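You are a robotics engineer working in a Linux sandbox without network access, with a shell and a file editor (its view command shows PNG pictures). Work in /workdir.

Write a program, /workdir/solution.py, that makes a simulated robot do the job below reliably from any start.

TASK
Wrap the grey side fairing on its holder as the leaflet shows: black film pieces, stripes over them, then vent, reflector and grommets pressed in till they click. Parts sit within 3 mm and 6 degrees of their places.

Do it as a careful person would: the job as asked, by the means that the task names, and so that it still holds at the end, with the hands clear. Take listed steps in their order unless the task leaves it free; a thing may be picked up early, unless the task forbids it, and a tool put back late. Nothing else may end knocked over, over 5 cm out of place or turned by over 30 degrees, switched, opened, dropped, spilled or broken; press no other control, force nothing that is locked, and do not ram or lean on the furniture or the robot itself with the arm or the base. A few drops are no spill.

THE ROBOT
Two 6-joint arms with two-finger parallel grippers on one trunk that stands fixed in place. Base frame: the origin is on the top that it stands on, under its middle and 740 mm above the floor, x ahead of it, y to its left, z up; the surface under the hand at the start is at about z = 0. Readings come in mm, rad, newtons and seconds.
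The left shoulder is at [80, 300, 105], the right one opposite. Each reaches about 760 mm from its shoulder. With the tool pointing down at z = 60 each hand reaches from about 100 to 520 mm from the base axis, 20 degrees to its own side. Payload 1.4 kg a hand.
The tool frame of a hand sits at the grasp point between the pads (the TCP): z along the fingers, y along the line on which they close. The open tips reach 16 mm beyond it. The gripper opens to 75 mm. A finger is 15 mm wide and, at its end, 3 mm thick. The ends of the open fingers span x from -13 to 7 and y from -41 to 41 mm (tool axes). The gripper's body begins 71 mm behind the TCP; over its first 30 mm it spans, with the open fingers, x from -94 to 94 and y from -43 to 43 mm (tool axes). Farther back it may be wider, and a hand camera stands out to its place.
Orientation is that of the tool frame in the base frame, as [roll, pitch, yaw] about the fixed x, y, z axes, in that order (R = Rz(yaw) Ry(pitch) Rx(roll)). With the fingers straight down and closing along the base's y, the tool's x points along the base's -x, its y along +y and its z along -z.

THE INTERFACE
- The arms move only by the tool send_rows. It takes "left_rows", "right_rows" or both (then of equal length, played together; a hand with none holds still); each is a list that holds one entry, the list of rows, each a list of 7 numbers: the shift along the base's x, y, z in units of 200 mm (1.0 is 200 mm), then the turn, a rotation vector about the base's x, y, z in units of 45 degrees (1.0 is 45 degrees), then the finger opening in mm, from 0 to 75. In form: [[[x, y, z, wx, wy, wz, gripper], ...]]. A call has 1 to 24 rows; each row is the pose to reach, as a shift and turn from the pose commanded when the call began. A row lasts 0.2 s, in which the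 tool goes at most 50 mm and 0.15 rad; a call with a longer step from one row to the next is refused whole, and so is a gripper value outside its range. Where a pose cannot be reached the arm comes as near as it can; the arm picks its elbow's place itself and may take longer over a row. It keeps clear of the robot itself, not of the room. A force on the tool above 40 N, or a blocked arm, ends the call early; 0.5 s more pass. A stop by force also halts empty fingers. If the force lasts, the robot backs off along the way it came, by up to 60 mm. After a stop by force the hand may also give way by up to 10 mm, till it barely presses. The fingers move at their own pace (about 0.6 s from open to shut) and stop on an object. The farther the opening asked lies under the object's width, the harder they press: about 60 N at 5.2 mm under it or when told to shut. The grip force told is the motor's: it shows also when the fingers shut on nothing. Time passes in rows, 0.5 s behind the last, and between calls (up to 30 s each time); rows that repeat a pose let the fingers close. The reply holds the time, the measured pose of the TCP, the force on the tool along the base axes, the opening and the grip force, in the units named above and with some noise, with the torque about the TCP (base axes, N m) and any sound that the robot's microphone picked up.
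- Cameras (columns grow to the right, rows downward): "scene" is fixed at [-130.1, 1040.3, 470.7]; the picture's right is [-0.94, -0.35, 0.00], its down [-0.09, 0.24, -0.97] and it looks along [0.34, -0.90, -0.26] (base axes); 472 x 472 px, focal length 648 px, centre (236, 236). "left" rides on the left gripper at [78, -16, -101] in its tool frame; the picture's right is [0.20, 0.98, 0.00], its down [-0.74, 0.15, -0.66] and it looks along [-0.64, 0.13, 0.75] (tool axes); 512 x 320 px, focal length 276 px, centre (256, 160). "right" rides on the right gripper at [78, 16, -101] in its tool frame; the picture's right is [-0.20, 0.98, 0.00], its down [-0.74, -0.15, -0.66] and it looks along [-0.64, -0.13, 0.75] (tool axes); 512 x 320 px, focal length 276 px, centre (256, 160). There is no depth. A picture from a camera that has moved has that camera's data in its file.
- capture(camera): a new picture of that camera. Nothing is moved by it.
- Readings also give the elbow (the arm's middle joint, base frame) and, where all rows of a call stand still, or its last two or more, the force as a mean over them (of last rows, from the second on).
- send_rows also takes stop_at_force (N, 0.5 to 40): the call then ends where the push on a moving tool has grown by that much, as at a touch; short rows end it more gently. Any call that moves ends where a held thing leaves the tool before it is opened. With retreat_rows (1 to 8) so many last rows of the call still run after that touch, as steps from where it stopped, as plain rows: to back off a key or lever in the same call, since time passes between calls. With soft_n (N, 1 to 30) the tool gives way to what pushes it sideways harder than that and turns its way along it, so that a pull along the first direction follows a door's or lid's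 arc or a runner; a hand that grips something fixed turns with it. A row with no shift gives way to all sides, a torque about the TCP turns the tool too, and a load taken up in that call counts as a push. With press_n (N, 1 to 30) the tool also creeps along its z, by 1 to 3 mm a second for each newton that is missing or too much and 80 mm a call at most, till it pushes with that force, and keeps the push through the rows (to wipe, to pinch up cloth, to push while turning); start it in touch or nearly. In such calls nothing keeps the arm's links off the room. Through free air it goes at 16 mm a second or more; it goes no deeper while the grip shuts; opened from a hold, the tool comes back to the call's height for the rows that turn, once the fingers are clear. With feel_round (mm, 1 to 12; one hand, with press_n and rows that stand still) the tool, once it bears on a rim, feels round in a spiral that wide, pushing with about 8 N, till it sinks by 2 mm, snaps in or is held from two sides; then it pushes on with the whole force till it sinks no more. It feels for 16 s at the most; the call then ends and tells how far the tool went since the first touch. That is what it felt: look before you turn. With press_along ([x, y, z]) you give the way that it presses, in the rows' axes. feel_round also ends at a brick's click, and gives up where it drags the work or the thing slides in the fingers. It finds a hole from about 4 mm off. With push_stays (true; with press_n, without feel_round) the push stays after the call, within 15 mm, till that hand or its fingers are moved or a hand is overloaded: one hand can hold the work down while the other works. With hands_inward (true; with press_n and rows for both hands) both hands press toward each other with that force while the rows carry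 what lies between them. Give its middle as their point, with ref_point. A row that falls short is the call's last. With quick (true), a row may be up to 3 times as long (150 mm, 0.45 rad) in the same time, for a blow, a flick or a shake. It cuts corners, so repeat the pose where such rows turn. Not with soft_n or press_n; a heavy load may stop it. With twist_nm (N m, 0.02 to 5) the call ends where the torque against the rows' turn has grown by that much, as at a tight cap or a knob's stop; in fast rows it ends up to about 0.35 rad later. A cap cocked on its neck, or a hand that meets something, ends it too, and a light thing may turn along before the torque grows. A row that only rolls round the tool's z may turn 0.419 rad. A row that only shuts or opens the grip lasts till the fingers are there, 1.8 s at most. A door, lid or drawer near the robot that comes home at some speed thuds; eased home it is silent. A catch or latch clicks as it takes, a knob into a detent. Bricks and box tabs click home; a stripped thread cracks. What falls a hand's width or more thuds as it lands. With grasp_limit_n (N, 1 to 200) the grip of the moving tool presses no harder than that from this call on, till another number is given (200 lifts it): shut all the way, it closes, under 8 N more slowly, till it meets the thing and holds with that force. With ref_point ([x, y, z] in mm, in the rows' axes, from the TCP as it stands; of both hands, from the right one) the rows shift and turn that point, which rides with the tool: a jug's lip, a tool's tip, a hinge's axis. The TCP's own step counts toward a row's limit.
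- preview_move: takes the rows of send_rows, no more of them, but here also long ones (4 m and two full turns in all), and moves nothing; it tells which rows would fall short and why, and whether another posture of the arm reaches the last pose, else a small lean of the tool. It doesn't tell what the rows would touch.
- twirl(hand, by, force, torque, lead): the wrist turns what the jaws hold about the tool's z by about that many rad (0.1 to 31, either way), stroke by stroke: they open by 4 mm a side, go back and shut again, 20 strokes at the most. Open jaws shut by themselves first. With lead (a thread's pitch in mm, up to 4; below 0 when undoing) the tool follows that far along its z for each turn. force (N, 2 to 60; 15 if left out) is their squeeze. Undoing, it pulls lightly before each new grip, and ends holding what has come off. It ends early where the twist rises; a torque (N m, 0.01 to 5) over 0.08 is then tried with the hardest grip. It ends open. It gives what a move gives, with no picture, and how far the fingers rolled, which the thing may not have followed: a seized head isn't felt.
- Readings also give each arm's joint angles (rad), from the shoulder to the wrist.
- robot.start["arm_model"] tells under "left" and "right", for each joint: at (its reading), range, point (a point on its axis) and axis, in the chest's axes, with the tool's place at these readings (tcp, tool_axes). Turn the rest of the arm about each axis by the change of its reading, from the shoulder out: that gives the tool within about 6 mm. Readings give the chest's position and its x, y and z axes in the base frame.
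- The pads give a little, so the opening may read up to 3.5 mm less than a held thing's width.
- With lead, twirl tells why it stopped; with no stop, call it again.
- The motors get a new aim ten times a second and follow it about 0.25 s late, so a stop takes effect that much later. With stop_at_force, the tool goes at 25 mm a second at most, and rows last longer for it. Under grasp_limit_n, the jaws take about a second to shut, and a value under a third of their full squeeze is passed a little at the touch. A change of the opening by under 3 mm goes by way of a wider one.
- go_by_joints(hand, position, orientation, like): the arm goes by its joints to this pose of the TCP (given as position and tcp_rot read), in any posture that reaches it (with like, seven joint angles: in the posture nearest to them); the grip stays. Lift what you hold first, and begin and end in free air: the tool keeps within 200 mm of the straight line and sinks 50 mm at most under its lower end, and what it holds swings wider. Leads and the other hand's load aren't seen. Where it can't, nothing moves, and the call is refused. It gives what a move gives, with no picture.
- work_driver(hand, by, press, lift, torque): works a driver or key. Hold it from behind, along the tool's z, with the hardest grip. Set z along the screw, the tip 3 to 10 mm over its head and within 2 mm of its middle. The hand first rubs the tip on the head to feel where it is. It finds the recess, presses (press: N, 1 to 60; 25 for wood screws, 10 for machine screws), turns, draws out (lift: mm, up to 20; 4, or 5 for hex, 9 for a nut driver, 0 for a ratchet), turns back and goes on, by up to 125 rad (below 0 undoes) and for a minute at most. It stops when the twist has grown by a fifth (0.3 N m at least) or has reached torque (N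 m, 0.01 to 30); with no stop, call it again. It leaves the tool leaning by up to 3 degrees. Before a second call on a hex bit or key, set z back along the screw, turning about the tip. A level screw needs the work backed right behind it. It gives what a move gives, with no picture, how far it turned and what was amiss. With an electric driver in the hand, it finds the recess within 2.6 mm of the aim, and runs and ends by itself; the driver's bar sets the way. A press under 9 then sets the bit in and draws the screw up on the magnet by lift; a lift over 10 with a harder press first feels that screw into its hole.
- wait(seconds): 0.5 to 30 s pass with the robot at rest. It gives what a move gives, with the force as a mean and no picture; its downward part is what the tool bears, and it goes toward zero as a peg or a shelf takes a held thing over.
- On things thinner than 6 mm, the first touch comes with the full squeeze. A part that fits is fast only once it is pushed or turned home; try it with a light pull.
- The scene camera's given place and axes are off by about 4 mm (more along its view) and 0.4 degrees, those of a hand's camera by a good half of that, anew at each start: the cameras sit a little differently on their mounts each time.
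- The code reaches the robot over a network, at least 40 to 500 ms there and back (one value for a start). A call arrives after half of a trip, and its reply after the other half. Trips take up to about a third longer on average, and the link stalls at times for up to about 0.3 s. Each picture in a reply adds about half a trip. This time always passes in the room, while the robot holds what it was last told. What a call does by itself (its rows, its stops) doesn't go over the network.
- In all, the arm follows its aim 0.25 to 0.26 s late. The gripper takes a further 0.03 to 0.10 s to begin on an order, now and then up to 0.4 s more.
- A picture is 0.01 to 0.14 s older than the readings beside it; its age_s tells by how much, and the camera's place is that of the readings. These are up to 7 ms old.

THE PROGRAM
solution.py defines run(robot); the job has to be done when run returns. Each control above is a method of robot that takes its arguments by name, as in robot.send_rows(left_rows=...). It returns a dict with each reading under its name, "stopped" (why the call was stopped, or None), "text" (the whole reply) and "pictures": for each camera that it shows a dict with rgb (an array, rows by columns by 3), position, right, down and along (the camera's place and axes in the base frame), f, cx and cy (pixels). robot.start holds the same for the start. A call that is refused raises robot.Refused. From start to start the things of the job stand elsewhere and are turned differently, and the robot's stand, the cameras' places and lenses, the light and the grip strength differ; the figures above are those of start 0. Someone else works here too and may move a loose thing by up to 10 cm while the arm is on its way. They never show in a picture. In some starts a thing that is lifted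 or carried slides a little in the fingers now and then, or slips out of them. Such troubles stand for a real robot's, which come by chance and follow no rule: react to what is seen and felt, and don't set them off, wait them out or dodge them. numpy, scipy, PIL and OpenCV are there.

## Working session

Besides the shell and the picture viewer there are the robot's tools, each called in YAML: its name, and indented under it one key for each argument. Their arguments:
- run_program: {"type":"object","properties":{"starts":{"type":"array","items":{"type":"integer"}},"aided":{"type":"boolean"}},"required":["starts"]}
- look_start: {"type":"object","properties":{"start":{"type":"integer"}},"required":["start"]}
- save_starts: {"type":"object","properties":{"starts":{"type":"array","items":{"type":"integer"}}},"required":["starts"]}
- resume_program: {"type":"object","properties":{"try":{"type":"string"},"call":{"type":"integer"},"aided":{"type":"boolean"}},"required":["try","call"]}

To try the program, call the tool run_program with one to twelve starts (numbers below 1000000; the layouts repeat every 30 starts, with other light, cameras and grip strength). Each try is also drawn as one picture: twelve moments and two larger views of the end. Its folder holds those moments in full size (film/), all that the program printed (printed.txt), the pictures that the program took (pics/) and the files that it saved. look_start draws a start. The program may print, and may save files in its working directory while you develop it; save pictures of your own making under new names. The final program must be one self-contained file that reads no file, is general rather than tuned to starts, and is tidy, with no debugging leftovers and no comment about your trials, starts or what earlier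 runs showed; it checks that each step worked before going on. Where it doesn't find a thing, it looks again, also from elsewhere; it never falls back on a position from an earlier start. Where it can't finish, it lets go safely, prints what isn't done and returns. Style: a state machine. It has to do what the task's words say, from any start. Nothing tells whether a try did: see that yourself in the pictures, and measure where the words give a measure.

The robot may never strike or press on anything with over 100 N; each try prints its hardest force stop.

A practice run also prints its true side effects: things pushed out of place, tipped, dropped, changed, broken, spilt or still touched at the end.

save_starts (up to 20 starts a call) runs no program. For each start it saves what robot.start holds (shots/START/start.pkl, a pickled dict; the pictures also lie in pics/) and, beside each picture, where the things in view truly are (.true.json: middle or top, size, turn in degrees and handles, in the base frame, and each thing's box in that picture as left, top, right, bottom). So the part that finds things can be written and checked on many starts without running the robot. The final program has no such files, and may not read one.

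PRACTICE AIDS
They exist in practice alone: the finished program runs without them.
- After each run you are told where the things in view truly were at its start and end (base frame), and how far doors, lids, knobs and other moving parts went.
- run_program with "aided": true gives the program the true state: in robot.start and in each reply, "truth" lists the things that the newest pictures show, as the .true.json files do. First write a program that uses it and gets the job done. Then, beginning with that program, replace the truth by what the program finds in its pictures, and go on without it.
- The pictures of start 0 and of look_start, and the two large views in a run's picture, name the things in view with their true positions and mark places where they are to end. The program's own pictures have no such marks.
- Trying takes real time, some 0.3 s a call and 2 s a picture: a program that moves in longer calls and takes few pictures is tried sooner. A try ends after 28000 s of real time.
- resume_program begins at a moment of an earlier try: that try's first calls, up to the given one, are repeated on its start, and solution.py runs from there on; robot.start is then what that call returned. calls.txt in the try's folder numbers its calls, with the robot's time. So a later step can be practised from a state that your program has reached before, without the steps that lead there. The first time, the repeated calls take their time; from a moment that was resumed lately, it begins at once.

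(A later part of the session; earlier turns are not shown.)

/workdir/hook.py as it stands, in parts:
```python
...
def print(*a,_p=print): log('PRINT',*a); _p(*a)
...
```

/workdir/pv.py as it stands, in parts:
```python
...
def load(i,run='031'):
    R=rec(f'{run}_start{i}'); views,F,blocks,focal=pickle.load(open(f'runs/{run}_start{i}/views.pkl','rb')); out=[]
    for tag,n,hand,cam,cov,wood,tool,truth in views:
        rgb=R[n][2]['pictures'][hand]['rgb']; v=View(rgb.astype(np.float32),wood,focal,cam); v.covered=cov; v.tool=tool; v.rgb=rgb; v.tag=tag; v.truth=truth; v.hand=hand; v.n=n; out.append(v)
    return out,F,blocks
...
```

run_program:
  starts: [1062,1063,1065,1066,1068,1070,1071,1073,1074,1076,1077,1079]

```text
start 1062: the program ran to its end; ended at 1460 s after 617 calls; force stops 0; side effects: none; picture: runs/072_start1062/film.png
truly, at the start (base frame, mm): long black film piece middle [408.0, -221.0, 70.0], turned -176.0 degrees; teal vinyl stripe middle [388.0, -380.0, 70.0], turned -176.0 degrees; tapered black film piece middle [398.0, 288.0, 70.0], turned -6.0 degrees; red vinyl stripe middle [377.0, 449.0, 70.0], turned -6.0 degrees; pointed black film piece middle [370.0, 371.0, 70.0], turned -6.0 degrees; short black film piece middle [361.0, -305.0, 70.0], turned -176.0 degrees; black vent grille middle [475.0, 115.0, 19.0], turned -90.0 degrees; orange reflector middle [339.0, 200.0, 10.0], turned 82.0 degrees; rubber grommet middle [535.0, 185.0, 9.0], turned -27.0 degrees; rubber grommet middle [412.0, 188.0, 9.0], turned -45.0 degrees; rubber grommet middle [542.0, 67.0, 9.0], turned 131.0 degrees; liner block middle [439.0, -292.0, 35.0], turned -86.0 degrees; liner block middle [436.0, 358.0, 35.0], turned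 -96.0 degrees; stepped side panel middle [394.0, -470.0, 64.0], turned -90.0 degrees; stepped side panel middle [394.0, -515.0, 64.0], turned -90.0 degrees; slotted rack middle [385.0, -515.0, 9.0], turned -90.0 degrees
truly, at the end (base frame, mm): long black film piece middle [283.0, 21.0, 35.0], turned -90.0 degrees; teal vinyl stripe middle [290.0, 20.0, 38.0], turned -90.0 degrees; tapered black film piece middle [355.0, 13.0, 36.0], turned -89.0 degrees; red vinyl stripe middle [350.0, 14.0, 38.0], turned -90.0 degrees; pointed black film piece middle [313.0, 104.0, 34.0], turned -90.0 degrees; short black film piece middle [321.0, -65.0, 34.0], turned -89.0 degrees; black vent grille middle [320.0, 31.0, 45.0], turned -90.0 degrees; orange reflector middle [320.0, -18.0, 43.0], turned 21.0 degrees; rubber grommet middle [386.0, -20.0, 25.0], turned 65.0 degrees; rubber grommet middle [249.0, 61.0, 25.0], turned 72.0 degrees; rubber grommet middle [328.0, -113.0, 25.0], turned -31.0 degrees; stepped side panel middle [394.0, -470.0, 64.0], turned -90.0 degrees; liner block middle [436.0, 358.0, 35.0], turned -96.0 degrees; stepped side panel middle [394.0, -515.0, 64.0], turned -90.0 degrees; liner block middle [438.0, -292.0, 35.0], turned -86.0 degrees; slotted rack middle [385.0, -515.0, 9.0], turned -90.0 degrees
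Done: survey of the bench
Done: long film
Done: tapered film
Done: pointed film
Done: short film
Done: red stripe
Done: teal stripe
Done: vent
Done: reflector
Done: grommet
Done: grommet
Done: grommet
The fairing is wrapped and fitted.

start 1063: the program ran to its end; ended at 1689 s after 724 calls; force stops 0; side effects: none; picture: runs/072_start1063/film.png
truly, at the start (base frame, mm): long black film piece middle [407.0, -217.0, 70.0], turned 177.0 degrees; teal vinyl stripe middle [366.0, -372.0, 70.0], turned 177.0 degrees; tapered black film piece middle [400.0, 248.0, 70.0], turned 4.0 degrees; red vinyl stripe middle [352.0, 406.0, 70.0], turned 4.0 degrees; pointed black film piece middle [356.0, 330.0, 70.0], turned 4.0 degrees; short black film piece middle [350.0, -295.0, 70.0], turned 177.0 degrees; black vent grille middle [149.0, 255.0, 10.0], turned 45.0 degrees; orange reflector middle [535.0, 70.0, 10.0], turned -136.0 degrees; rubber grommet middle [248.0, 195.0, 9.0], turned 51.0 degrees; rubber grommet middle [430.0, 86.0, 9.0], turned 29.0 degrees; rubber grommet middle [522.0, -113.0, 9.0], turned 31.0 degrees; liner block middle [426.0, 327.0, 35.0], turned -86.0 degrees; liner block middle [427.0, -291.0, 35.0], turned -93.0 degrees; orange felt squeegee middle [262.0, -289.0, 5.0], turned -61.0 degrees; stepped side panel middle [394.0, -470.0, 64.0], turned -90.0 degrees; stepped side panel middle [394.0, -515.0, 64.0], turned -90.0 degrees
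truly, at the end (base frame, mm): long black film piece middle [282.0, 22.0, 35.0], turned -91.0 degrees; teal vinyl stripe middle [290.0, 20.0, 38.0], turned -90.0 degrees; tapered black film piece middle [355.0, 13.0, 36.0], turned -89.0 degrees; red vinyl stripe middle [352.0, 15.0, 38.0], turned -91.0 degrees; pointed black film piece middle [315.0, 104.0, 34.0], turned -88.0 degrees; short black film piece middle [322.0, -64.0, 34.0], turned -90.0 degrees; black vent grille middle [321.0, 31.0, 45.0], turned -90.0 degrees; orange reflector middle [320.0, -18.0, 43.0], turned -48.0 degrees; rubber grommet middle [250.0, 62.0, 25.0], turned -38.0 degrees; rubber grommet middle [386.0, -20.0, 25.0], turned 26.0 degrees; rubber grommet middle [328.0, -113.0, 25.0], turned 120.0 degrees; stepped side panel middle [394.0, -470.0, 64.0], turned -90.0 degrees; liner block middle [426.0, -290.0, 35.0], turned -94.0 degrees; liner block middle [426.0, 327.0, 35.0], turned -86.0 degrees; stepped side panel middle [394.0, -515.0, 64.0], turned -90.0 degrees; orange felt squeegee middle [262.0, -289.0, 5.0], turned -61.0 degrees
Done: survey of the bench
Done: long film
Done: tapered film
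Done: pointed film
Done: short film
Done: red stripe
Done: teal stripe
Trouble in state touch: the vent does not find its hole
Done: vent
Trouble in state bring: the reflector sits askew in the fingers
Trouble in state bring: the reflector sits askew in the fingers
Done: reflector
Done: grommet
Done: grommet
Done: grommet
The fairing is wrapped and fitted.

start 1065: the program ran to its end; ended at 3168 s after 1308 calls; force stops 0; side effects: none; picture: runs/072_start1065/film.png
truly, at the start (base frame, mm): long black film piece middle [425.0, -397.0, 70.0], turned 175.0 degrees; teal vinyl stripe middle [379.0, -550.0, 70.0], turned 175.0 degrees; tapered black film piece middle [429.0, 96.0, 70.0], turned 0.0 degrees; red vinyl stripe middle [391.0, 254.0, 70.0], turned 0.0 degrees; pointed black film piece middle [390.0, 177.0, 70.0], turned 0.0 degrees; short black film piece middle [366.0, -473.0, 70.0], turned 175.0 degrees; black vent grille middle [322.0, 212.0, 10.0], turned 74.0 degrees; orange reflector middle [496.0, 29.0, 10.0], turned -148.0 degrees; rubber grommet middle [537.0, -57.0, 9.0], turned -19.0 degrees; rubber grommet middle [398.0, -330.0, 9.0], turned 133.0 degrees; rubber grommet middle [517.0, -207.0, 9.0], turned 28.0 degrees; liner block middle [459.0, 170.0, 35.0], turned -90.0 degrees; liner block middle [443.0, -471.0, 35.0], turned -95.0 degrees; grey side fairing middle [318.0, -141.0, 27.0], turned -90.0 degrees; fittings board middle [475.0, -130.0, 8.0], turned -90.0 degrees; orange felt squeegee middle [194.0, -392.0, 5.0], turned -74.0 degrees
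truly, at the end (base frame, mm): long black film piece middle [283.0, -127.0, 35.0], turned -90.0 degrees; teal vinyl stripe middle [289.0, -130.0, 38.0], turned -90.0 degrees; tapered black film piece middle [357.0, -135.0, 35.0], turned -90.0 degrees; red vinyl stripe middle [351.0, -135.0, 38.0], turned -90.0 degrees; pointed black film piece middle [315.0, -45.0, 34.0], turned -88.0 degrees; short black film piece middle [322.0, -216.0, 34.0], turned -90.0 degrees; black vent grille middle [321.0, -119.0, 45.0], turned -90.0 degrees; orange reflector middle [496.0, 29.0, 10.0], turned -148.0 degrees; rubber grommet middle [545.0, -130.0, 9.0], turned 4.0 degrees; rubber grommet middle [398.0, -330.0, 9.0], turned 133.0 degrees; rubber grommet middle [517.0, -207.0, 9.0], turned 28.0 degrees; liner block middle [441.0, -470.0, 35.0], turned -96.0 degrees; orange felt squeegee middle [194.0, -392.0, 5.0], turned -74.0 degrees; cross screwdriver middle [300.0, 578.0, 15.0], turned 0.0 degrees; grey side fairing middle [318.0, -141.0, 27.0], turned -90.0 degrees; liner block middle [459.0, 170.0, 35.0], turned -90.0 degrees
Done: survey of the bench
Done: long film
Done: tapered film
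Done: pointed film
Done: short film
Done: red stripe
Done: teal stripe
Done: vent
Trouble in state begin: no loose reflector is to be seen
Amiss: the reflector is not done; the grommet is not done; the grommet is not done; the grommet is not done

start 1066: the program ran to its end; ended at 1539 s after 731 calls; force stops 0; side effects: none; picture: runs/072_start1066/film.png
truly, at the start (base frame, mm): long black film piece middle [436.0, -291.0, 70.0], turned -177.0 degrees; teal vinyl stripe middle [412.0, -450.0, 70.0], turned -177.0 degrees; tapered black film piece middle [415.0, 125.0, 70.0], turned 3.0 degrees; red vinyl stripe middle [368.0, 284.0, 70.0], turned 3.0 degrees; pointed black film piece middle [371.0, 207.0, 70.0], turned 3.0 degrees; short black film piece middle [386.0, -374.0, 70.0], turned -177.0 degrees; black vent grille middle [192.0, 175.0, 10.0], turned 84.0 degrees; liner block middle [441.0, 204.0, 35.0], turned -87.0 degrees; liner block middle [465.0, -363.0, 35.0], turned -87.0 degrees; orange felt squeegee middle [210.0, -374.0, 5.0], turned -87.0 degrees; grey side fairing middle [318.0, -91.0, 27.0], turned -90.0 degrees; fittings board middle [475.0, -80.0, 8.0], turned -90.0 degrees; stepped side panel middle [394.0, -570.0, 64.0], turned -90.0 degrees; stepped side panel middle [394.0, -615.0, 64.0], turned -90.0 degrees; slotted rack middle [385.0, -615.0, 9.0], turned -90.0 degrees; side fairing leaflet middle [669.0, -80.0, 133.0], turned -90.0 degrees
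truly, at the end (base frame, mm): long black film piece middle [282.0, -81.0, 35.0], turned -90.0 degrees; teal vinyl stripe middle [290.0, -81.0, 39.0], turned -89.0 degrees; tapered black film piece middle [355.0, -87.0, 36.0], turned -89.0 degrees; red vinyl stripe middle [352.0, -86.0, 38.0], turned -90.0 degrees; pointed black film piece middle [315.0, 3.0, 34.0], turned -89.0 degrees; short black film piece middle [325.0, -165.0, 35.0], turned -89.0 degrees; black vent grille middle [320.0, -70.0, 45.0], turned -89.0 degrees; orange reflector middle [320.0, -119.0, 43.0], turned -41.0 degrees; rubber grommet middle [329.0, -214.0, 25.0], turned -35.0 degrees; liner block middle [464.0, -362.0, 35.0], turned -88.0 degrees; orange felt squeegee middle [210.0, -374.0, 5.0], turned -87.0 degrees; stepped side panel middle [394.0, -570.0, 64.0], turned -90.0 degrees; liner block middle [442.0, 204.0, 35.0], turned -87.0 degrees; stepped side panel middle [394.0, -615.0, 64.0], turned -90.0 degrees; slotted rack middle [385.0, -615.0, 9.0], turned -90.0 degrees; cross screwdriver middle [300.0, 628.0, 15.0], turned 0.0 degrees
Done: survey of the bench
Done: long film
Done: tapered film
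Done: pointed film
Done: short film
Done: red stripe
Done: teal stripe
Done: vent
Trouble in state bring: the reflector sits askew in the fingers
Done: reflector
Done: grommet
Done: grommet
Done: grommet
The fairing is wrapped and fitted.

start 1068: the program ran to its end; ended at 1515 s after 726 calls; force stops 0; side effects: none; picture: runs/072_start1068/film.png
truly, at the start (base frame, mm): long black film piece middle [419.0, -296.0, 70.0], turned 174.0 degrees; teal vinyl stripe middle [370.0, -449.0, 70.0], turned 174.0 degrees; tapered black film piece middle [438.0, 168.0, 70.0], turned 11.0 degrees; red vinyl stripe middle [371.0, 319.0, 70.0], turned 11.0 degrees; pointed black film piece middle [385.0, 245.0, 70.0], turned 11.0 degrees; short black film piece middle [359.0, -372.0, 70.0], turned 174.0 degrees; black vent grille middle [223.0, 210.0, 10.0], turned 51.0 degrees; orange reflector middle [537.0, -11.0, 10.0], turned 139.0 degrees; rubber grommet middle [430.0, -25.0, 9.0], turned 89.0 degrees; rubber grommet middle [421.0, -230.0, 9.0], turned 24.0 degrees; rubber grommet middle [536.0, -216.0, 9.0], turned -112.0 degrees; liner block middle [454.0, 250.0, 35.0], turned -79.0 degrees; liner block middle [436.0, -371.0, 35.0], turned -96.0 degrees; orange felt squeegee middle [231.0, -269.0, 5.0], turned -112.0 degrees; stepped side panel middle [394.0, -520.0, 64.0], turned -90.0 degrees; grey side fairing middle [318.0, -41.0, 27.0], turned -90.0 degrees
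truly, at the end (base frame, mm): long black film piece middle [282.0, -29.0, 35.0], turned -90.0 degrees; teal vinyl stripe middle [290.0, -31.0, 38.0], turned -90.0 degrees; tapered black film piece middle [358.0, -37.0, 35.0], turned -90.0 degrees; red vinyl stripe middle [351.0, -36.0, 38.0], turned -91.0 degrees; pointed black film piece middle [314.0, 54.0, 34.0], turned -90.0 degrees; short black film piece middle [324.0, -116.0, 34.0], turned -89.0 degrees; black vent grille middle [320.0, -19.0, 45.0], turned -89.0 degrees; orange reflector middle [321.0, -68.0, 43.0], turned 147.0 degrees; rubber grommet middle [329.0, -163.0, 25.0], turned -156.0 degrees; rubber grommet middle [387.0, -70.0, 25.0], turned 26.0 degrees; rubber grommet middle [249.0, 12.0, 25.0], turned 110.0 degrees; liner block middle [436.0, -371.0, 35.0], turned -96.0 degrees; stepped side panel middle [394.0, -520.0, 64.0], turned -90.0 degrees; orange felt squeegee middle [231.0, -269.0, 5.0], turned -112.0 degrees; liner block middle [454.0, 250.0, 35.0], turned -79.0 degrees; stepped side panel middle [394.0, -565.0, 64.0], turned -90.0 degrees
Done: survey of the bench
Done: long film
Done: tapered film
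Done: pointed film
Done: short film
Done: red stripe
Done: teal stripe
Done: vent
Done: reflector
Done: grommet
Done: grommet
Done: grommet
The fairing is wrapped and fitted.

start 1070: the program ran to its end; ended at 1465 s after 670 calls; force stops 0; side effects: none; picture: runs/072_start1070/film.png
truly, at the start (base frame, mm): long black film piece middle [393.0, -365.0, 70.0], turned -178.0 degrees; teal vinyl stripe middle [366.0, -524.0, 70.0], turned -178.0 degrees; tapered black film piece middle [393.0, 139.0, 70.0], turned 2.0 degrees; red vinyl stripe middle [351.0, 298.0, 70.0], turned 2.0 degrees; pointed black film piece middle [352.0, 221.0, 70.0], turned 2.0 degrees; short black film piece middle [342.0, -448.0, 70.0], turned -178.0 degrees; black vent grille middle [242.0, 141.0, 10.0], turned -125.0 degrees; rubber grommet middle [237.0, 44.0, 9.0], turned 10.0 degrees; rubber grommet middle [484.0, -80.0, 9.0], turned -161.0 degrees; rubber grommet middle [490.0, -258.0, 9.0], turned -60.0 degrees; liner block middle [422.0, 216.0, 35.0], turned -88.0 degrees; liner block middle [421.0, -438.0, 35.0], turned -88.0 degrees; fittings board middle [425.0, -130.0, 8.0], turned -90.0 degrees; grey side fairing middle [268.0, -141.0, 27.0], turned -90.0 degrees; side fairing leaflet middle [619.0, -130.0, 133.0], turned -90.0 degrees; stepped side panel middle [344.0, -620.0, 64.0], turned -90.0 degrees
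truly, at the end (base frame, mm): long black film piece middle [231.0, -128.0, 35.0], turned -90.0 degrees; teal vinyl stripe middle [239.0, -129.0, 38.0], turned -89.0 degrees; tapered black film piece middle [307.0, -136.0, 35.0], turned -89.0 degrees; red vinyl stripe middle [301.0, -135.0, 38.0], turned -90.0 degrees; pointed black film piece middle [265.0, -46.0, 34.0], turned -89.0 degrees; short black film piece middle [272.0, -214.0, 34.0], turned -90.0 degrees; black vent grille middle [270.0, -119.0, 45.0], turned -90.0 degrees; orange reflector middle [270.0, -168.0, 43.0], turned 170.0 degrees; rubber grommet middle [199.0, -89.0, 25.0], turned -125.0 degrees; rubber grommet middle [279.0, -263.0, 25.0], turned 157.0 degrees; rubber grommet middle [336.0, -170.0, 25.0], turned -166.0 degrees; liner block middle [421.0, -438.0, 35.0], turned -89.0 degrees; orange felt squeegee middle [171.0, -363.0, 5.0], turned -87.0 degrees; liner block middle [422.0, 216.0, 35.0], turned -89.0 degrees; stepped side panel middle [344.0, -620.0, 64.0], turned -90.0 degrees; grey side fairing middle [268.0, -141.0, 27.0], turned -90.0 degrees
Done: survey of the bench
Done: long film
Done: tapered film
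Done: pointed film
Done: short film
Done: red stripe
Done: teal stripe
Done: vent
Trouble in state bring: the reflector sits askew in the fingers
Done: reflector
Done: grommet
Done: grommet
Done: grommet
The fairing is wrapped and fitted.

start 1071: the program ran to its end; ended at 1432 s after 658 calls; force stops 1, the hardest at 40 N; side effects: none; picture: runs/072_start1071/film.png
truly, at the start (base frame, mm): long black film piece middle [426.0, -327.0, 70.0], turned -177.0 degrees; teal vinyl stripe middle [401.0, -485.0, 70.0], turned -177.0 degrees; tapered black film piece middle [406.0, 197.0, 70.0], turned 32.0 degrees; red vinyl stripe middle [292.0, 314.0, 70.0], turned 32.0 degrees; pointed black film piece middle [333.0, 252.0, 70.0], turned 32.0 degrees; short black film piece middle [376.0, -410.0, 70.0], turned -177.0 degrees; black vent grille middle [475.0, 15.0, 19.0], turned -90.0 degrees; orange reflector middle [435.0, -135.0, 10.0], turned 35.0 degrees; rubber grommet middle [540.0, -255.0, 9.0], turned 16.0 degrees; rubber grommet middle [218.0, -362.0, 18.0], turned -104.0 degrees; rubber grommet middle [536.0, -126.0, 9.0], turned -61.0 degrees; liner block middle [394.0, 279.0, 35.0], turned -58.0 degrees; orange felt squeegee middle [183.0, -357.0, 5.0], turned -52.0 degrees; stepped side panel middle [394.0, -570.0, 64.0], turned -90.0 degrees; slotted rack middle [385.0, -615.0, 9.0], turned -90.0 degrees; stepped side panel middle [394.0, -615.0, 64.0], turned -90.0 degrees
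truly, at the end (base frame, mm): long black film piece middle [282.0, -79.0, 35.0], turned -90.0 degrees; teal vinyl stripe middle [290.0, -80.0, 38.0], turned -90.0 degrees; tapered black film piece middle [356.0, -86.0, 36.0], turned -89.0 degrees; red vinyl stripe middle [351.0, -86.0, 38.0], turned -90.0 degrees; pointed black film piece middle [314.0, 4.0, 34.0], turned -89.0 degrees; short black film piece middle [322.0, -166.0, 34.0], turned -89.0 degrees; black vent grille middle [320.0, -69.0, 45.0], turned -90.0 degrees; orange reflector middle [320.0, -118.0, 43.0], turned 126.0 degrees; rubber grommet middle [386.0, -120.0, 25.0], turned -88.0 degrees; rubber grommet middle [249.0, -38.0, 25.0], turned 2.0 degrees; rubber grommet middle [328.0, -213.0, 25.0], turned 112.0 degrees; liner block middle [394.0, 279.0, 35.0], turned -58.0 degrees; liner block middle [453.0, -398.0, 35.0], turned -88.0 degrees; stepped side panel middle [394.0, -570.0, 64.0], turned -90.0 degrees; orange felt squeegee middle [182.0, -357.0, 5.0], turned -52.0 degrees; stepped side panel middle [394.0, -615.0, 64.0], turned -90.0 degrees
Done: survey of the bench
Done: long film
Done: tapered film
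Done: pointed film
Done: short film
Done: red stripe
Done: teal stripe
Trouble in state approach: the left hand does not get to the vent
Done: vent
Done: reflector
Done: grommet
Done: grommet
Done: grommet
The fairing is wrapped and fitted.

start 1073: the program ran to its end; ended at 389 s after 178 calls; force stops 0; side effects: none; picture: runs/072_start1073/film.png
truly, at the start (base frame, mm): long black film piece middle [434.0, -357.0, 70.0], turned 180.0 degrees; teal vinyl stripe middle [402.0, -514.0, 70.0], turned -180.0 degrees; tapered black film piece middle [329.0, 133.0, 70.0], turned -14.0 degrees; red vinyl stripe middle [332.0, 295.0, 70.0], turned -14.0 degrees; pointed black film piece middle [316.0, 218.0, 70.0], turned -14.0 degrees; short black film piece middle [380.0, -438.0, 70.0], turned -180.0 degrees; black vent grille middle [175.0, 14.0, 10.0], turned 165.0 degrees; orange reflector middle [536.0, -166.0, 10.0], turned 109.0 degrees; rubber grommet middle [256.0, -311.0, 9.0], turned 175.0 degrees; rubber grommet middle [484.0, -292.0, 9.0], turned 30.0 degrees; rubber grommet middle [429.0, -563.0, 9.0], turned -79.0 degrees; liner block middle [377.0, 197.0, 35.0], turned -104.0 degrees; orange felt squeegee middle [152.0, -404.0, 5.0], turned -109.0 degrees; stepped side panel middle [394.0, -620.0, 64.0], turned -90.0 degrees; slotted rack middle [385.0, -665.0, 9.0], turned -90.0 degrees; stepped side panel middle [394.0, -665.0, 64.0], turned -90.0 degrees
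truly, at the end (base frame, mm): long black film piece middle [281.0, -128.0, 35.0], turned -89.0 degrees; teal vinyl stripe middle [403.0, -513.0, 70.0], turned 179.0 degrees; tapered black film piece middle [334.0, 131.0, 71.0], turned -15.0 degrees; red vinyl stripe middle [331.0, 295.0, 70.0], turned -15.0 degrees; pointed black film piece middle [315.0, 219.0, 70.0], turned -15.0 degrees; short black film piece middle [382.0, -437.0, 70.0], turned 179.0 degrees; black vent grille middle [175.0, 14.0, 10.0], turned 165.0 degrees; orange reflector middle [536.0, -166.0, 10.0], turned 109.0 degrees; rubber grommet middle [256.0, -311.0, 9.0], turned 175.0 degrees; rubber grommet middle [484.0, -292.0, 9.0], turned 30.0 degrees; liner block middle [460.0, -430.0, 35.0], turned -91.0 degrees; liner block middle [376.0, 197.0, 35.0], turned -105.0 degrees; orange felt squeegee middle [152.0, -404.0, 5.0], turned -109.0 degrees; stepped side panel middle [394.0, -620.0, 64.0], turned -90.0 degrees; grey side fairing middle [317.0, -140.0, 27.0], turned -90.0 degrees; stepped side panel middle [394.0, -665.0, 64.0], turned -90.0 degrees
Done: survey of the bench
Done: long film
Trouble in state lift: a pose is out of reach of the left arm
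Trouble in state lift: a pose is out of reach of the left arm
Trouble in state lift: a pose is out of reach of the left arm
Trouble in state lift: a pose is out of reach of the left arm
Trouble in state lift: a pose is out of reach of the left arm
Amiss: the tapered film is not done; the pointed film is not done; the short film is not done; the red stripe is not done; the teal stripe is not done; the vent is not done; the reflector is not done; the grommet is not done; the grommet is not done; the grommet is not done

start 1074: the program ran to its end; ended at 1477 s after 695 calls; force stops 1, the hardest at 40 N; side effects: none; picture: runs/072_start1074/film.png
truly, at the start (base frame, mm): long black film piece middle [414.0, -374.0, 70.0], turned -177.0 degrees; teal vinyl stripe middle [390.0, -533.0, 70.0], turned -177.0 degrees; tapered black film piece middle [427.0, 114.0, 70.0], turned -5.0 degrees; red vinyl stripe middle [403.0, 274.0, 70.0], turned -5.0 degrees; pointed black film piece middle [397.0, 197.0, 70.0], turned -5.0 degrees; short black film piece middle [365.0, -458.0, 70.0], turned -177.0 degrees; black vent grille middle [284.0, 83.0, 10.0], turned -147.0 degrees; orange reflector middle [438.0, -51.0, 9.0], turned 132.0 degrees; rubber grommet middle [427.0, -126.0, 9.0], turned 167.0 degrees; rubber grommet middle [536.0, -186.0, 9.0], turned 43.0 degrees; rubber grommet middle [419.0, 42.0, 9.0], turned -46.0 degrees; liner block middle [464.0, 185.0, 35.0], turned -95.0 degrees; liner block middle [443.0, -447.0, 35.0], turned -87.0 degrees; grey side fairing middle [318.0, -141.0, 27.0], turned -90.0 degrees; fittings board middle [475.0, -130.0, 8.0], turned -90.0 degrees; orange felt squeegee middle [166.0, -418.0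, 5.0], turned -108.0 degrees
truly, at the end (base frame, mm): long black film piece middle [283.0, -129.0, 35.0], turned -90.0 degrees; teal vinyl stripe middle [291.0, -131.0, 38.0], turned -89.0 degrees; tapered black film piece middle [357.0, -137.0, 35.0], turned -88.0 degrees; red vinyl stripe middle [352.0, -135.0, 38.0], turned -90.0 degrees; pointed black film piece middle [314.0, -46.0, 34.0], turned -90.0 degrees; short black film piece middle [322.0, -216.0, 34.0], turned -87.0 degrees; black vent grille middle [321.0, -119.0, 45.0], turned -90.0 degrees; orange reflector middle [321.0, -168.0, 43.0], turned -122.0 degrees; rubber grommet middle [329.0, -263.0, 25.0], turned -90.0 degrees; rubber grommet middle [387.0, -170.0, 25.0], turned 152.0 degrees; rubber grommet middle [250.0, -89.0, 25.0], turned 88.0 degrees; liner block middle [443.0, -446.0, 35.0], turned -87.0 degrees; orange felt squeegee middle [166.0, -418.0, 5.0], turned -108.0 degrees; liner block middle [464.0, 185.0, 35.0], turned -95.0 degrees; grey side fairing middle [318.0, -141.0, 27.0], turned -90.0 degrees; stepped side panel middle [394.0, -620.0, 64.0], turned -90.0 degrees
Done: survey of the bench
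Done: long film
Done: tapered film
Done: pointed film
Done: short film
Done: red stripe
Done: teal stripe
Trouble in state take: the vent is not in the fingers
Done: vent
Done: reflector
Done: grommet
Trouble in state take: the grommet is not in the fingers
Done: grommet
Done: grommet
The fairing is wrapped and fitted.

start 1076: the program ran to its end; ended at 1726 s after 708 calls; force stops 1, the hardest at 40 N; side effects: none; picture: runs/072_start1076/film.png
truly, at the start (base frame, mm): long black film piece middle [413.0, -241.0, 70.0], turned 177.0 degrees; teal vinyl stripe middle [372.0, -396.0, 70.0], turned 177.0 degrees; tapered black film piece middle [357.0, 302.0, 70.0], turned 21.0 degrees; red vinyl stripe middle [265.0, 439.0, 70.0], turned 21.0 degrees; pointed black film piece middle [293.0, 370.0, 70.0], turned 21.0 degrees; short black film piece middle [356.0, -319.0, 70.0], turned 177.0 degrees; black vent grille middle [427.0, -18.0, 11.0], turned -90.0 degrees; orange reflector middle [451.0, 227.0, 10.0], turned 77.0 degrees; rubber grommet middle [539.0, -127.0, 9.0], turned -23.0 degrees; rubber grommet middle [311.0, -189.0, 9.0], turned 166.0 degrees; rubber grommet middle [229.0, -302.0, 18.0], turned -47.0 degrees; liner block middle [434.0, -315.0, 35.0], turned -93.0 degrees; liner block middle [359.0, 386.0, 35.0], turned -69.0 degrees; stepped side panel middle [394.0, -470.0, 64.0], turned -90.0 degrees; stepped side panel middle [394.0, -515.0, 64.0], turned -90.0 degrees; orange felt squeegee middle [198.0, -274.0, 5.0], turned -73.0 degrees
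truly, at the end (base frame, mm): long black film piece middle [282.0, 22.0, 35.0], turned -90.0 degrees; teal vinyl stripe middle [290.0, 20.0, 38.0], turned -90.0 degrees; tapered black film piece middle [358.0, 13.0, 35.0], turned -90.0 degrees; red vinyl stripe middle [350.0, 13.0, 38.0], turned -91.0 degrees; pointed black film piece middle [315.0, 104.0, 34.0], turned -90.0 degrees; short black film piece middle [323.0, -65.0, 34.0], turned -89.0 degrees; black vent grille middle [190.0, 3.0, 11.0], turned -178.0 degrees; orange reflector middle [451.0, 227.0, 10.0], turned 77.0 degrees; rubber grommet middle [539.0, -127.0, 9.0], turned -23.0 degrees; rubber grommet middle [311.0, -189.0, 9.0], turned 166.0 degrees; rubber grommet middle [229.0, -302.0, 18.0], turned -47.0 degrees; liner block middle [359.0, 386.0, 35.0], turned -69.0 degrees; stepped side panel middle [394.0, -470.0, 64.0], turned -90.0 degrees; liner block middle [433.0, -315.0, 35.0], turned -93.0 degrees; stepped side panel middle [394.0, -515.0, 64.0], turned -90.0 degrees; slotted rack middle [385.0, -515.0, 9.0], turned -90.0 degrees
Done: survey of the bench
Done: long film
Done: tapered film
Done: pointed film
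Done: short film
Done: red stripe
Done: teal stripe
Trouble in state take: the vent is held by its edge only
Trouble in state take: the right hand does not get to the vent
Trouble in state take: the left hand does not get to the vent
Trouble in state take: the left hand does not get to the vent
Trouble in state take: the right hand does not get to the vent
Amiss: the vent is not done; the reflector is not done; the grommet is not done; the grommet is not done; the grommet is not done

start 1077: the program ran to its end; ended at 2143 s after 903 calls; force stops 0; side effects: none; picture: runs/072_start1077/film.png
truly, at the start (base frame, mm): long black film piece middle [445.0, -277.0, 70.0], turned 173.0 degrees; teal vinyl stripe middle [394.0, -429.0, 70.0], turned 173.0 degrees; tapered black film piece middle [383.0, 245.0, 70.0], turned 4.0 degrees; red vinyl stripe middle [334.0, 404.0, 70.0], turned 4.0 degrees; pointed black film piece middle [338.0, 327.0, 70.0], turned 4.0 degrees; short black film piece middle [384.0, -352.0, 70.0], turned 173.0 degrees; black vent grille middle [282.0, 165.0, 10.0], turned -47.0 degrees; orange reflector middle [434.0, -30.0, 10.0], turned 138.0 degrees; rubber grommet middle [251.0, -234.0, 9.0], turned -86.0 degrees; rubber grommet middle [306.0, -434.0, 9.0], turned -167.0 degrees; rubber grommet middle [236.0, -359.0, 13.0], turned 56.0 degrees; liner block middle [408.0, 325.0, 35.0], turned -86.0 degrees; stepped side panel middle [394.0, -520.0, 64.0], turned -90.0 degrees; slotted rack middle [385.0, -565.0, 9.0], turned -90.0 degrees; stepped side panel middle [394.0, -565.0, 64.0], turned -90.0 degrees; orange felt squeegee middle [259.0, -330.0, 5.0], turned -124.0 degrees
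truly, at the end (base frame, mm): long black film piece middle [280.0, -30.0, 35.0], turned -90.0 degrees; teal vinyl stripe middle [289.0, -30.0, 38.0], turned -89.0 degrees; tapered black film piece middle [355.0, -36.0, 35.0], turned -89.0 degrees; red vinyl stripe middle [349.0, -35.0, 38.0], turned -90.0 degrees; pointed black film piece middle [313.0, 54.0, 34.0], turned -90.0 degrees; short black film piece middle [322.0, -117.0, 34.0], turned -90.0 degrees; black vent grille middle [319.0, -19.0, 45.0], turned -90.0 degrees; orange reflector middle [319.0, -68.0, 43.0], turned -131.0 degrees; rubber grommet middle [327.0, -163.0, 25.0], turned -126.0 degrees; rubber grommet middle [248.0, 12.0, 25.0], turned 103.0 degrees; rubber grommet middle [385.0, -70.0, 25.0], turned 7.0 degrees; liner block middle [408.0, 324.0, 35.0], turned -86.0 degrees; orange felt squeegee middle [260.0, -329.0, 5.0], turned -125.0 degrees; liner block middle [459.0, -352.0, 35.0], turned -98.0 degrees; stepped side panel middle [394.0, -520.0, 64.0], turned -90.0 degrees; stepped side panel middle [394.0, -565.0, 64.0], turned -90.0 degrees
Done: survey of the bench
Trouble in state steer: the long film is not to be seen on the fairing
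Trouble in state steer: the long film is not to be seen on the fairing
Done: long film
Done: tapered film
Done: pointed film
Done: short film
Done: red stripe
Done: teal stripe
Done: vent
Done: reflector
Done: grommet
Done: grommet
Done: grommet
The fairing is wrapped and fitted.

start 1079: the program ran to its end; ended at 1705 s after 767 calls; force stops 0; side effects: none; picture: runs/072_start1079/film.png
truly, at the start (base frame, mm): long black film piece middle [411.0, -358.0, 70.0], turned -169.0 degrees; teal vinyl stripe middle [410.0, -518.0, 70.0], turned -169.0 degrees; tapered black film piece middle [438.0, 98.0, 70.0], turned 6.0 degrees; red vinyl stripe middle [384.0, 255.0, 70.0], turned 6.0 degrees; pointed black film piece middle [391.0, 179.0, 70.0], turned 6.0 degrees; short black film piece middle [374.0, -446.0, 70.0], turned -169.0 degrees; black vent grille middle [212.0, 135.0, 10.0], turned 22.0 degrees; orange reflector middle [315.0, -386.0, 10.0], turned 59.0 degrees; rubber grommet middle [536.0, -190.0, 9.0], turned 109.0 degrees; rubber grommet middle [200.0, -385.0, 9.0], turned 105.0 degrees; rubber grommet middle [531.0, -86.0, 9.0], turned 64.0 degrees; liner block middle [461.0, 178.0, 35.0], turned -84.0 degrees; orange felt squeegee middle [156.0, -390.0, 5.0], turned -82.0 degrees; stepped side panel middle [394.0, -620.0, 64.0], turned -90.0 degrees; liner block middle [450.0, -425.0, 35.0], turned -79.0 degrees; slotted rack middle [385.0, -665.0, 9.0], turned -90.0 degrees
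truly, at the end (base frame, mm): long black film piece middle [282.0, -128.0, 35.0], turned -90.0 degrees; teal vinyl stripe middle [290.0, -130.0, 38.0], turned -90.0 degrees; tapered black film piece middle [356.0, -137.0, 36.0], turned -89.0 degrees; red vinyl stripe middle [352.0, -136.0, 37.0], turned -91.0 degrees; pointed black film piece middle [314.0, -44.0, 34.0], turned -87.0 degrees; short black film piece middle [322.0, -216.0, 34.0], turned -88.0 degrees; black vent grille middle [320.0, -119.0, 45.0], turned -91.0 degrees; orange reflector middle [320.0, -168.0, 43.0], turned -91.0 degrees; rubber grommet middle [249.0, -88.0, 25.0], turned -26.0 degrees; rubber grommet middle [328.0, -263.0, 25.0], turned 83.0 degrees; rubber grommet middle [386.0, -170.0, 25.0], turned 58.0 degrees; liner block middle [448.0, -423.0, 35.0], turned -81.0 degrees; orange felt squeegee middle [156.0, -390.0, 5.0], turned -83.0 degrees; liner block middle [461.0, 178.0, 35.0], turned -84.0 degrees; stepped side panel middle [394.0, -620.0, 64.0], turned -90.0 degrees; grey side fairing middle [318.0, -141.0, 27.0], turned -90.0 degrees
Done: survey of the bench
Done: long film
Done: tapered film
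Done: pointed film
Done: short film
Done: red stripe
Done: teal stripe
Done: vent
Done: reflector
Done: grommet
Done: grommet
Trouble in state take: the grommet is not in the fingers
Trouble in state take: the grommet is not in the fingers
Done: grommet
The fairing is wrapped and fitted.
```

```bash
cd /workdir; cat src/f_find.py | sed -n '/^class Search/,$p'; grep -n "does not get to" -B22 -A6 src/i_part.py | sed -n 1,120p; sed -n '/def begin/,/def make_room/p' src/i_part.py; ls runs/072_start1065/pics/*.png | sed 's/.*\///; s/.png//' | tr '\n' ' ' | cut -c900-2200
```

```text
345-        """The tool's pose as it takes the part."""
346-        return self.pose @ self.pick.grasp @ turn(X, self.pick.roll)
347-
348-    def astray(self, distance):
349-        """How far the tool is, along its axes, from standing off that far from the part."""
350-        return abs(place(inv(self.taking @ shift(-distance * Z)) @ self.arm.tool))
351-
352-    def close_in(self, distance, within, pace):
353-        """Goes to that distance from the part, and corrects by what the camera shows from there."""
354-        arm = self.arm
355-        for _ in range(3):
356-            arm.glide(self.taking @ shift(-distance * Z), pace=pace, rest=3)
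357-            view = self.cell.bench.blank_out(arm.snap(), apply(self.pose, self.part.middle)[2] + 3)
358-            if norm(self.astray(distance)) > 12 or view.shows(apply(self.pose, self.part.points)).mean() < 0.3:
359-                break
360-            pose, _ = locate_part(view, self.part, self.pose, vec(3, 3, 1.7) * (1 + distance / 100))
361-            if pose is None:
362-                raise Trouble(f'the {self.name} is no longer where it was')
363-            self.pose = pose
364-            if (self.astray(distance) < within).all():
365-                break
366-        if (self.astray(distance) > np.add(within, 4)).any():
367:            raise Trouble(f'the {arm.hand} hand does not get to the {self.name}')
368-
369-    def approach(self):
370-        """Brings the open fingers over the part, and makes sure where it is."""
371-        self.plan()
372-        arm = self.arm
373-        self.cell.park(arm.other)
    def begin(self):
        if self.relays > RELAYS:
            raise Hopeless(f'the {self.name} cannot be brought to its hole')
        search = self.cell.search
        search.find_room()
        self.pose = search.find(self.part, place(self.cell.fairing) if self.last_seen is None else self.last_seen)
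        self.pose[2, 3] -= min(apply(self.pose, self.part.points)[:, 2].min() + 2, 0)
        self.last_seen = apply(self.pose, self.part.middle)
        return self.make_room

    def make_room(self):
right 112_left 1132_left 1135_right 1137_right 1140_left 1143_right 1145_right 1147_right 1149_right 1152_right 1155_right 1158_left 1161_right 1163_right 1165_right 1168_left 1171_right 1173_right 1175_right 1177_right 1180_right 1183_left 1186_right 1188_right 1191_right 1193_right 1195_right 1198_left 1201_right 1203_right 1205_right 1207_right 1210_left 1213_right 1216_right 1218_right 1221_left 1224_right 1226_right 1229_right 1232_left 1236_right 1239_right 1242_left 1245_right 1248_left 1251_right 1254_left 1257_right 1259_right 1261_right 1263_right 1265_right 1268_right 1271_right 1274_left 1277_right 1279_right 1281_right 1284_left 1287_right 1290_right 1294_left 1297_right 1300_right 1303_left 1306_right 1309_right 1311_right 1313_right 1316_right 1318_right 1321_right 1323_right 1325_right 1327_right 1329_right 1331_right 1334_right 1336_right 1338_right 1341_left 1343_left 1345_left 1348_right 1350_right 1352_right 1354_right 1357_right 1359_right 1362_right 1364_right 1366_right 1368_right 1370_right 1372_right 1375_left 1378_left 1381_left 156_left 159_left 161_left 176_left 178_left 183_right 185_right 187_right 189_right 191_right 193_right 195_right 198_right 200_right 202_right 204_right 206_right 240_right 244_left 246_left 261_left 263_left 268_right 270_right
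```

```bash
cd /workdir && cat > seen.py <<'E'
import glob,json,cv2,numpy as np,sys
d=sys.argv[1]; P=np.array(eval(sys.argv[2]),float); n0=int(sys.argv[3]); ims=[]
for f in sorted(glob.glob(f'runs/{d}/pics/*.png'),key=lambda f:int(f.split('/')[-1].split('_')[0])):
    n=int(f.split('/')[-1].split('_')[0])
    if n<n0 or 'scene' in f: continue
    j=json.load(open(f[:-3]+'json')); v=P-j['position']; z=v@np.array(j['along'])
    if z<=0: continue
    u=256+j['f']*(v@np.array(j['right']))/z; w=160+j['f']*(v@np.array(j['down']))/z
    if not(15<u<497 and 15<w<305): continue
    im=cv2.imread(f); im=np.pad(im,((60,60),(60,60),(0,0)))[int(w):int(w)+120,int(u):int(u)+120]
    im=cv2.resize((255*(im/255.)**0.6).astype(np.uint8),(180,180)); cv2.putText(im,f'{n}{f[-9]} {z:.0f}',(2,12),0,0.45,(0,255,255),1); ims.append(im)
print(len(ims)); ims=ims[:48]
while len(ims)%8: ims.append(0*ims[0])
cv2.imwrite('v/m.png',np.vstack([np.hstack(ims[i:i+8]) for i in range(0,len(ims),8)]))
E
python3 seen.py 072_start1065 496,29,10 520
```

```text
133
```

View /workdir/v/m.png

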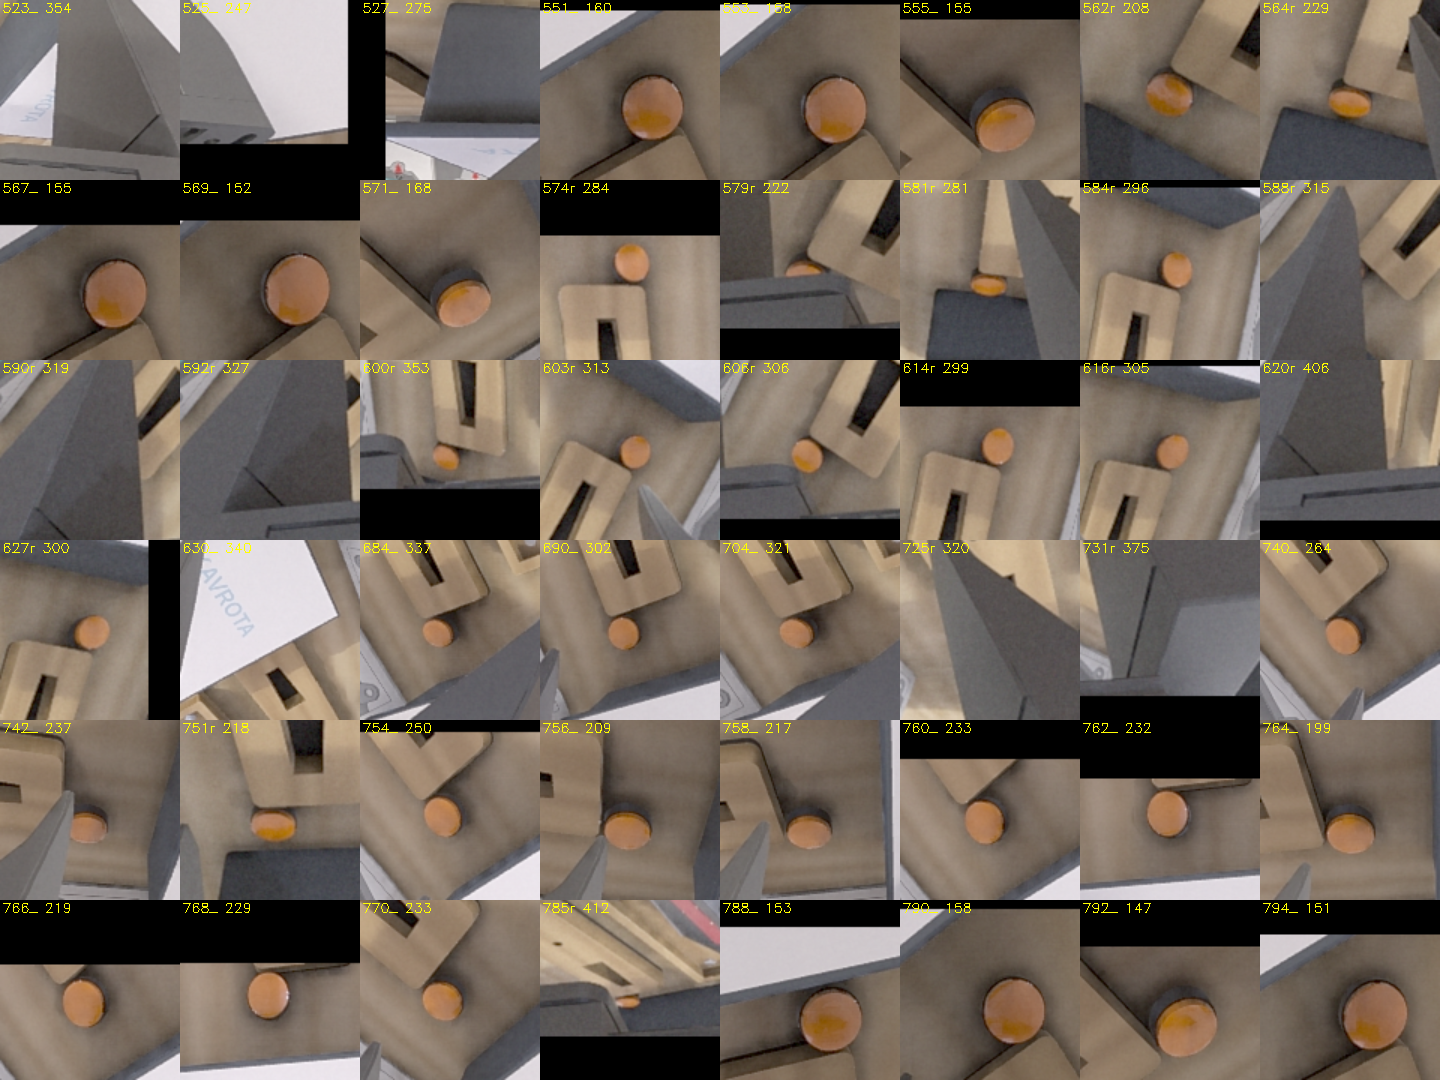

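```bash
cd /workdir && grep -n "class Search" src/*.py; sed -n '/^class Search/,/^class /p' src/g_cell.py src/i_part.py | sed -n 1,135p; grep -n "def locate_part" -A32 src/*.py | cut -d- -f3-; grep -n "def recognise\|def identify\|def recognize" -A45 src/*.py | cut -d- -f3-
```

```text
src/i_part.py:28:class Search:
class Search:
    """Looks over the bench, patch by patch, and keeps the blobs that may be parts."""

    def __init__(self, cell):
        self.cell, self.blobs = cell, []
        x, y = grid(np.arange(50, 620, 20), np.arange(-700, 440, 20))
        self.spots = np.c_[x, y, np.full(len(x), 21)]
        # The strip between the arms' feet is only looked at for a part that has gone missing.
        self.unseen, self.bare = x > 120, np.zeros(len(x), bool)

    def arms_for(self, point):
        return sorted(self.cell.arms.values(), key=lambda arm: norm(shoulder(arm.hand) - point))

    def look(self, arm, points, distance, toward, level=21):
        """A picture of the points, with everything blanked out that stands above that level; or None."""
        self.cell.park(arm.other)
        view = arm.look_at(points, distance, toward)
        if view is None:
            return None
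        view.cover([apply(block @ film.on_liner, film.outline)
                    for hand, block in self.cell.blocks.items() for film in self.cell.films_on(hand)], 7)
        return self.cell.bench.blank_out(view, level)

    def expect(self, part, point):
        """Takes the part to be at the point, and the bench round it as not seen."""
        self.unseen |= norm(self.spots - point) < 130
        self.blobs = [blob for blob in self.blobs if norm(blob[0] - point) > 25] + [(point, part, -1)]

    def scan(self, around, slant):
        """Looks at the best patch that is still unseen."""
        bench = self.cell.bench
        possible = (bench.distance(self.spots, VAGUE) > 0) & (apply(inv(self.cell.fairing), self.spots)[:, 0] < 450)
        self.unseen &= possible
        spots = self.spots[self.unseen]
        if not len(spots):
            return
        near = norm(spots[:, None] - spots) < 110
        best = np.argmax(np.sqrt(near.sum(1)) / (norm(spots - around) + 120))
        patch, toward = spots[near[best]], vec((spots[best, 0] - 250) / 800, slant, -1)
        first, second = self.arms_for(patch.mean(0))
        view = self.look(first, patch, 290, toward) or self.look(second, patch, 290, toward)
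        self.unseen &= norm(self.spots - spots[best]) > 35
        if view is None:
            return
        floor = self.spots - 15 * Z
        sight = floor - view.eye
        seen = (view.shows(floor, 12) & ~bench.hides(floor, view.eye, VAGUE)
                & (norm(sight) < 440) & (unit(sight)[:, 2] < -0.6))
        self.unseen &= ~seen
        _, warm, _ = view.colours(view.project(floor[seen]))
        self.bare[seen] = (warm > 0.3) & (warm < 0.62)
        for blob in spot_parts(view):
            if norm(self.spots[possible] - blob[0]).min() < 25:
                twins = [b for b in self.blobs if norm(b[0] - blob[0]) < 18 and b[1] is blob[1]]
                self.blobs = [b for b in self.blobs if norm(b[0] - blob[0]) >= 18 or b[1] is not blob[1]]
                self.blobs.append(min(twins + [blob], key=lambda b: b[2]))

    def close_ups(self, arm, part, point):
        """Up to three pictures of a part near the point, from different directions."""
        level = max(point[2] + 3, 21)
        rim = corners((-1, -1, 0), (1, 1, 0))[::2] * 0.8 * part.radius + (*point[:2], level + 1)
        points = np.vstack([rim, point, point])
        outward = unit((point - shoulder(arm.hand)) * (1, 1, 0))
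        views = [self.look(arm, points, 160, toward, level) or self.look(arm, points, 250, toward, level)
                 for toward in vec(0.75, 0.1, 0.75)[:, None] * apply(turn(Z, deg([-50, 0, 50])), outward) - Z]
        return [view for view in views if view is not None]

    def examine(self, part, point):
        """The kind and pose of what lies near the point and is shaped like the part, as one camera sees it."""
        first, second = self.arms_for(point)
        views = self.close_ups(first, part, point)
        if len(views) < 2:
            views = max(views, self.close_ups(second, part, point), key=len)
        matches = [(*recognise(views, kind, point), kind) for kind in PARTS if views and kind.round == part.round]
        _, pose, kind = max([(0, None, None), *matches], key=lambda match: match[0])
        return kind, pose

    def find(self, part, around):
        """The pose of a loose part of this kind. The search spreads out from a point."""
        for slant in (0, 0.35, -0.35):
            examined, missed = [], []
            while True:
                thorough = not self.unseen.any()
                likely = [(doubt + (kind is not part), k) for k, (point, kind, doubt) in enumerate(self.blobs)
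                          if kind.round == part.round and all(norm(point - other) > 15 for other in examined)
                          and (thorough or doubt < 0.55
                               and (kind is part or any(norm(point - other) < 125 for other in missed)))]
                if likely:
                    point = self.blobs.pop(min(likely)[1])[0]
                    examined.append(point)
                    kind, pose = self.examine(part, point)
                    if kind is not None:
                        self.blobs = [b for b in self.blobs if norm(b[0] - place(pose)) > kind.radius]
                        if kind is part:
                            return pose
                        self.blobs.append((point, kind, 0))
                    elif not thorough and len(missed) < 2:
                        self.unseen |= norm(self.spots - point) < 110
                        around = point
                        missed.append(point)
                elif thorough:
                    break
                else:
                    self.scan(around, slant)
            self.unseen[:] = True
        raise Hopeless(f'no loose {part.name} is to be seen')

    def free_spots(self):
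        """Places on the bench where a part can be put down."""
        floor = self.spots * (1, 1, 0)
        taken = ~self.bare | (self.cell.bench.distance(self.spots - 15 * Z, VAGUE + ('bench',)) < 10)
        for point, _, _ in self.blobs:
            taken |= norm(self.spots - point) < 25
        return floor[(norm(floor[:, None] - floor[taken]) > 30).all(1)]

    def find_room(self):
        """Looks round till enough such places are known."""
        while self.unseen.any() and len(self.free_spots()) < 25:
            self.scan(place(self.cell.fairing) - 100 * X, 0)

    def crowded(self, points):
        """Which of the points are low over a patch of the bench that is not known to be bare."""
        low = points[..., 2] < 48
        low[low] = norm((points[low][:, None] - self.spots[~self.bare])[..., :2]).min(1, initial=99) < 35
        return low


class Planner:
src/f_find.py:217:def locate_part(view, part, guess, spread):
    """The pose of a part that lies within some spread (base axes) of the guess, and whether its edges fit.

    The pose is None if the part is not there. The size of a blurred outline tells little of its
    distance, so only the direction to it is used.
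    """
    shown, middle = view.shows(apply(guess, part.points)).mean(), apply(guess, part.middle)

    def placed(pose, ray):
        across = np.eye(3) - np.outer(ray, ray)
        step = spread * np.linalg.lstsq(across * spread, across @ (view.eye - middle), rcond=1e-6)[0]
        return shift(middle + step - apply(pose, part.middle)) @ pose

    (score,), (ray,) = match_part(view, part, middle, [shift(-place(guess)) @ guess], 4 + 2 * spread[0])
    if score < 0.3 * shown:
        return None, False
    pose = placed(guess, ray)
    fit = Fit([view], part.edges, pose, (2, 2, 2, 0.004, 0.004, 0.004 if part.round else 0.06), (5, 4, 3, 2))
    if fit.found < 12 or fit.share < 0.55:
        return pose, False
    return placed(fit.pose, unit(apply(fit.pose, part.middle) - view.eye)), True


src/f_find.py:192:def recognise(views, part, near):
    """How well such a part near a point explains views from different directions, and its pose or None."""
    def match(attitudes, reach):
        scores, rays = map(np.array, zip(*(match_part(view, part, near, attitudes, reach) for view in views)))
        across = np.eye(3) - rays[..., None] * rays[..., None, :]
        pull = sum(a @ view.eye for a, view in zip(across, views)) + 0.01 * near
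        return scores.mean(0), np.linalg.solve(across.sum(0) + 0.01 * np.eye(3), pull[..., None])[..., 0]

    scores, middles = match(part.attitudes[::3], 24)
    near = middles[scores.argmax()]
    scores, middles = match(part.attitudes, 8)
    upright = part.attitudes[:, 2, 2] > 0.99
    best = (0.55, 0, None)
    for k in [*np.argsort(-scores * upright)[:1 + 2 * (not part.round)], *np.argsort(-scores * ~upright)[:5]]:
        if scores[k] > 0.45:
            pose = shift(middles[k]) @ part.attitudes[k] @ shift(-part.middle)
            fit = fit_jointly(views, part, pose, 0.02 if upright[k] else 0.15)
            rank = fit.share + 0.06 * upright[k]
            # In a shady gap the vent's edges hardly show, but nothing else has its silhouette.
            if upright[k] and not part.round and scores[k] > 0.62:
                rank = max(rank, 0.6)
            best = max(best, (rank, fit.share + scores[k], fit.pose), key=lambda b: b[0])
    return best[1:]


def locate_part(view, part, guess, spread):
    """The pose of a part that lies within some spread (base axes) of the guess, and whether its edges fit.

    The pose is None if the part is not there. The size of a blurred outline tells little of its
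    distance, so only the direction to it is used.
    """
    shown, middle = view.shows(apply(guess, part.points)).mean(), apply(guess, part.middle)

    def placed(pose, ray):
        across = np.eye(3) - np.outer(ray, ray)
        step = spread * np.linalg.lstsq(across * spread, across @ (view.eye - middle), rcond=1e-6)[0]
        return shift(middle + step - apply(pose, part.middle)) @ pose

    (score,), (ray,) = match_part(view, part, middle, [shift(-place(guess)) @ guess], 4 + 2 * spread[0])
    if score < 0.3 * shown:
        return None, False
    pose = placed(guess, ray)
    fit = Fit([view], part.edges, pose, (2, 2, 2, 0.004, 0.004, 0.004 if part.round else 0.06), (5, 4, 3, 2))
    if fit.found < 12 or fit.share < 0.55:
        return pose, False
    return placed(fit.pose, unit(apply(fit.pose, part.middle) - view.eye)), True
```

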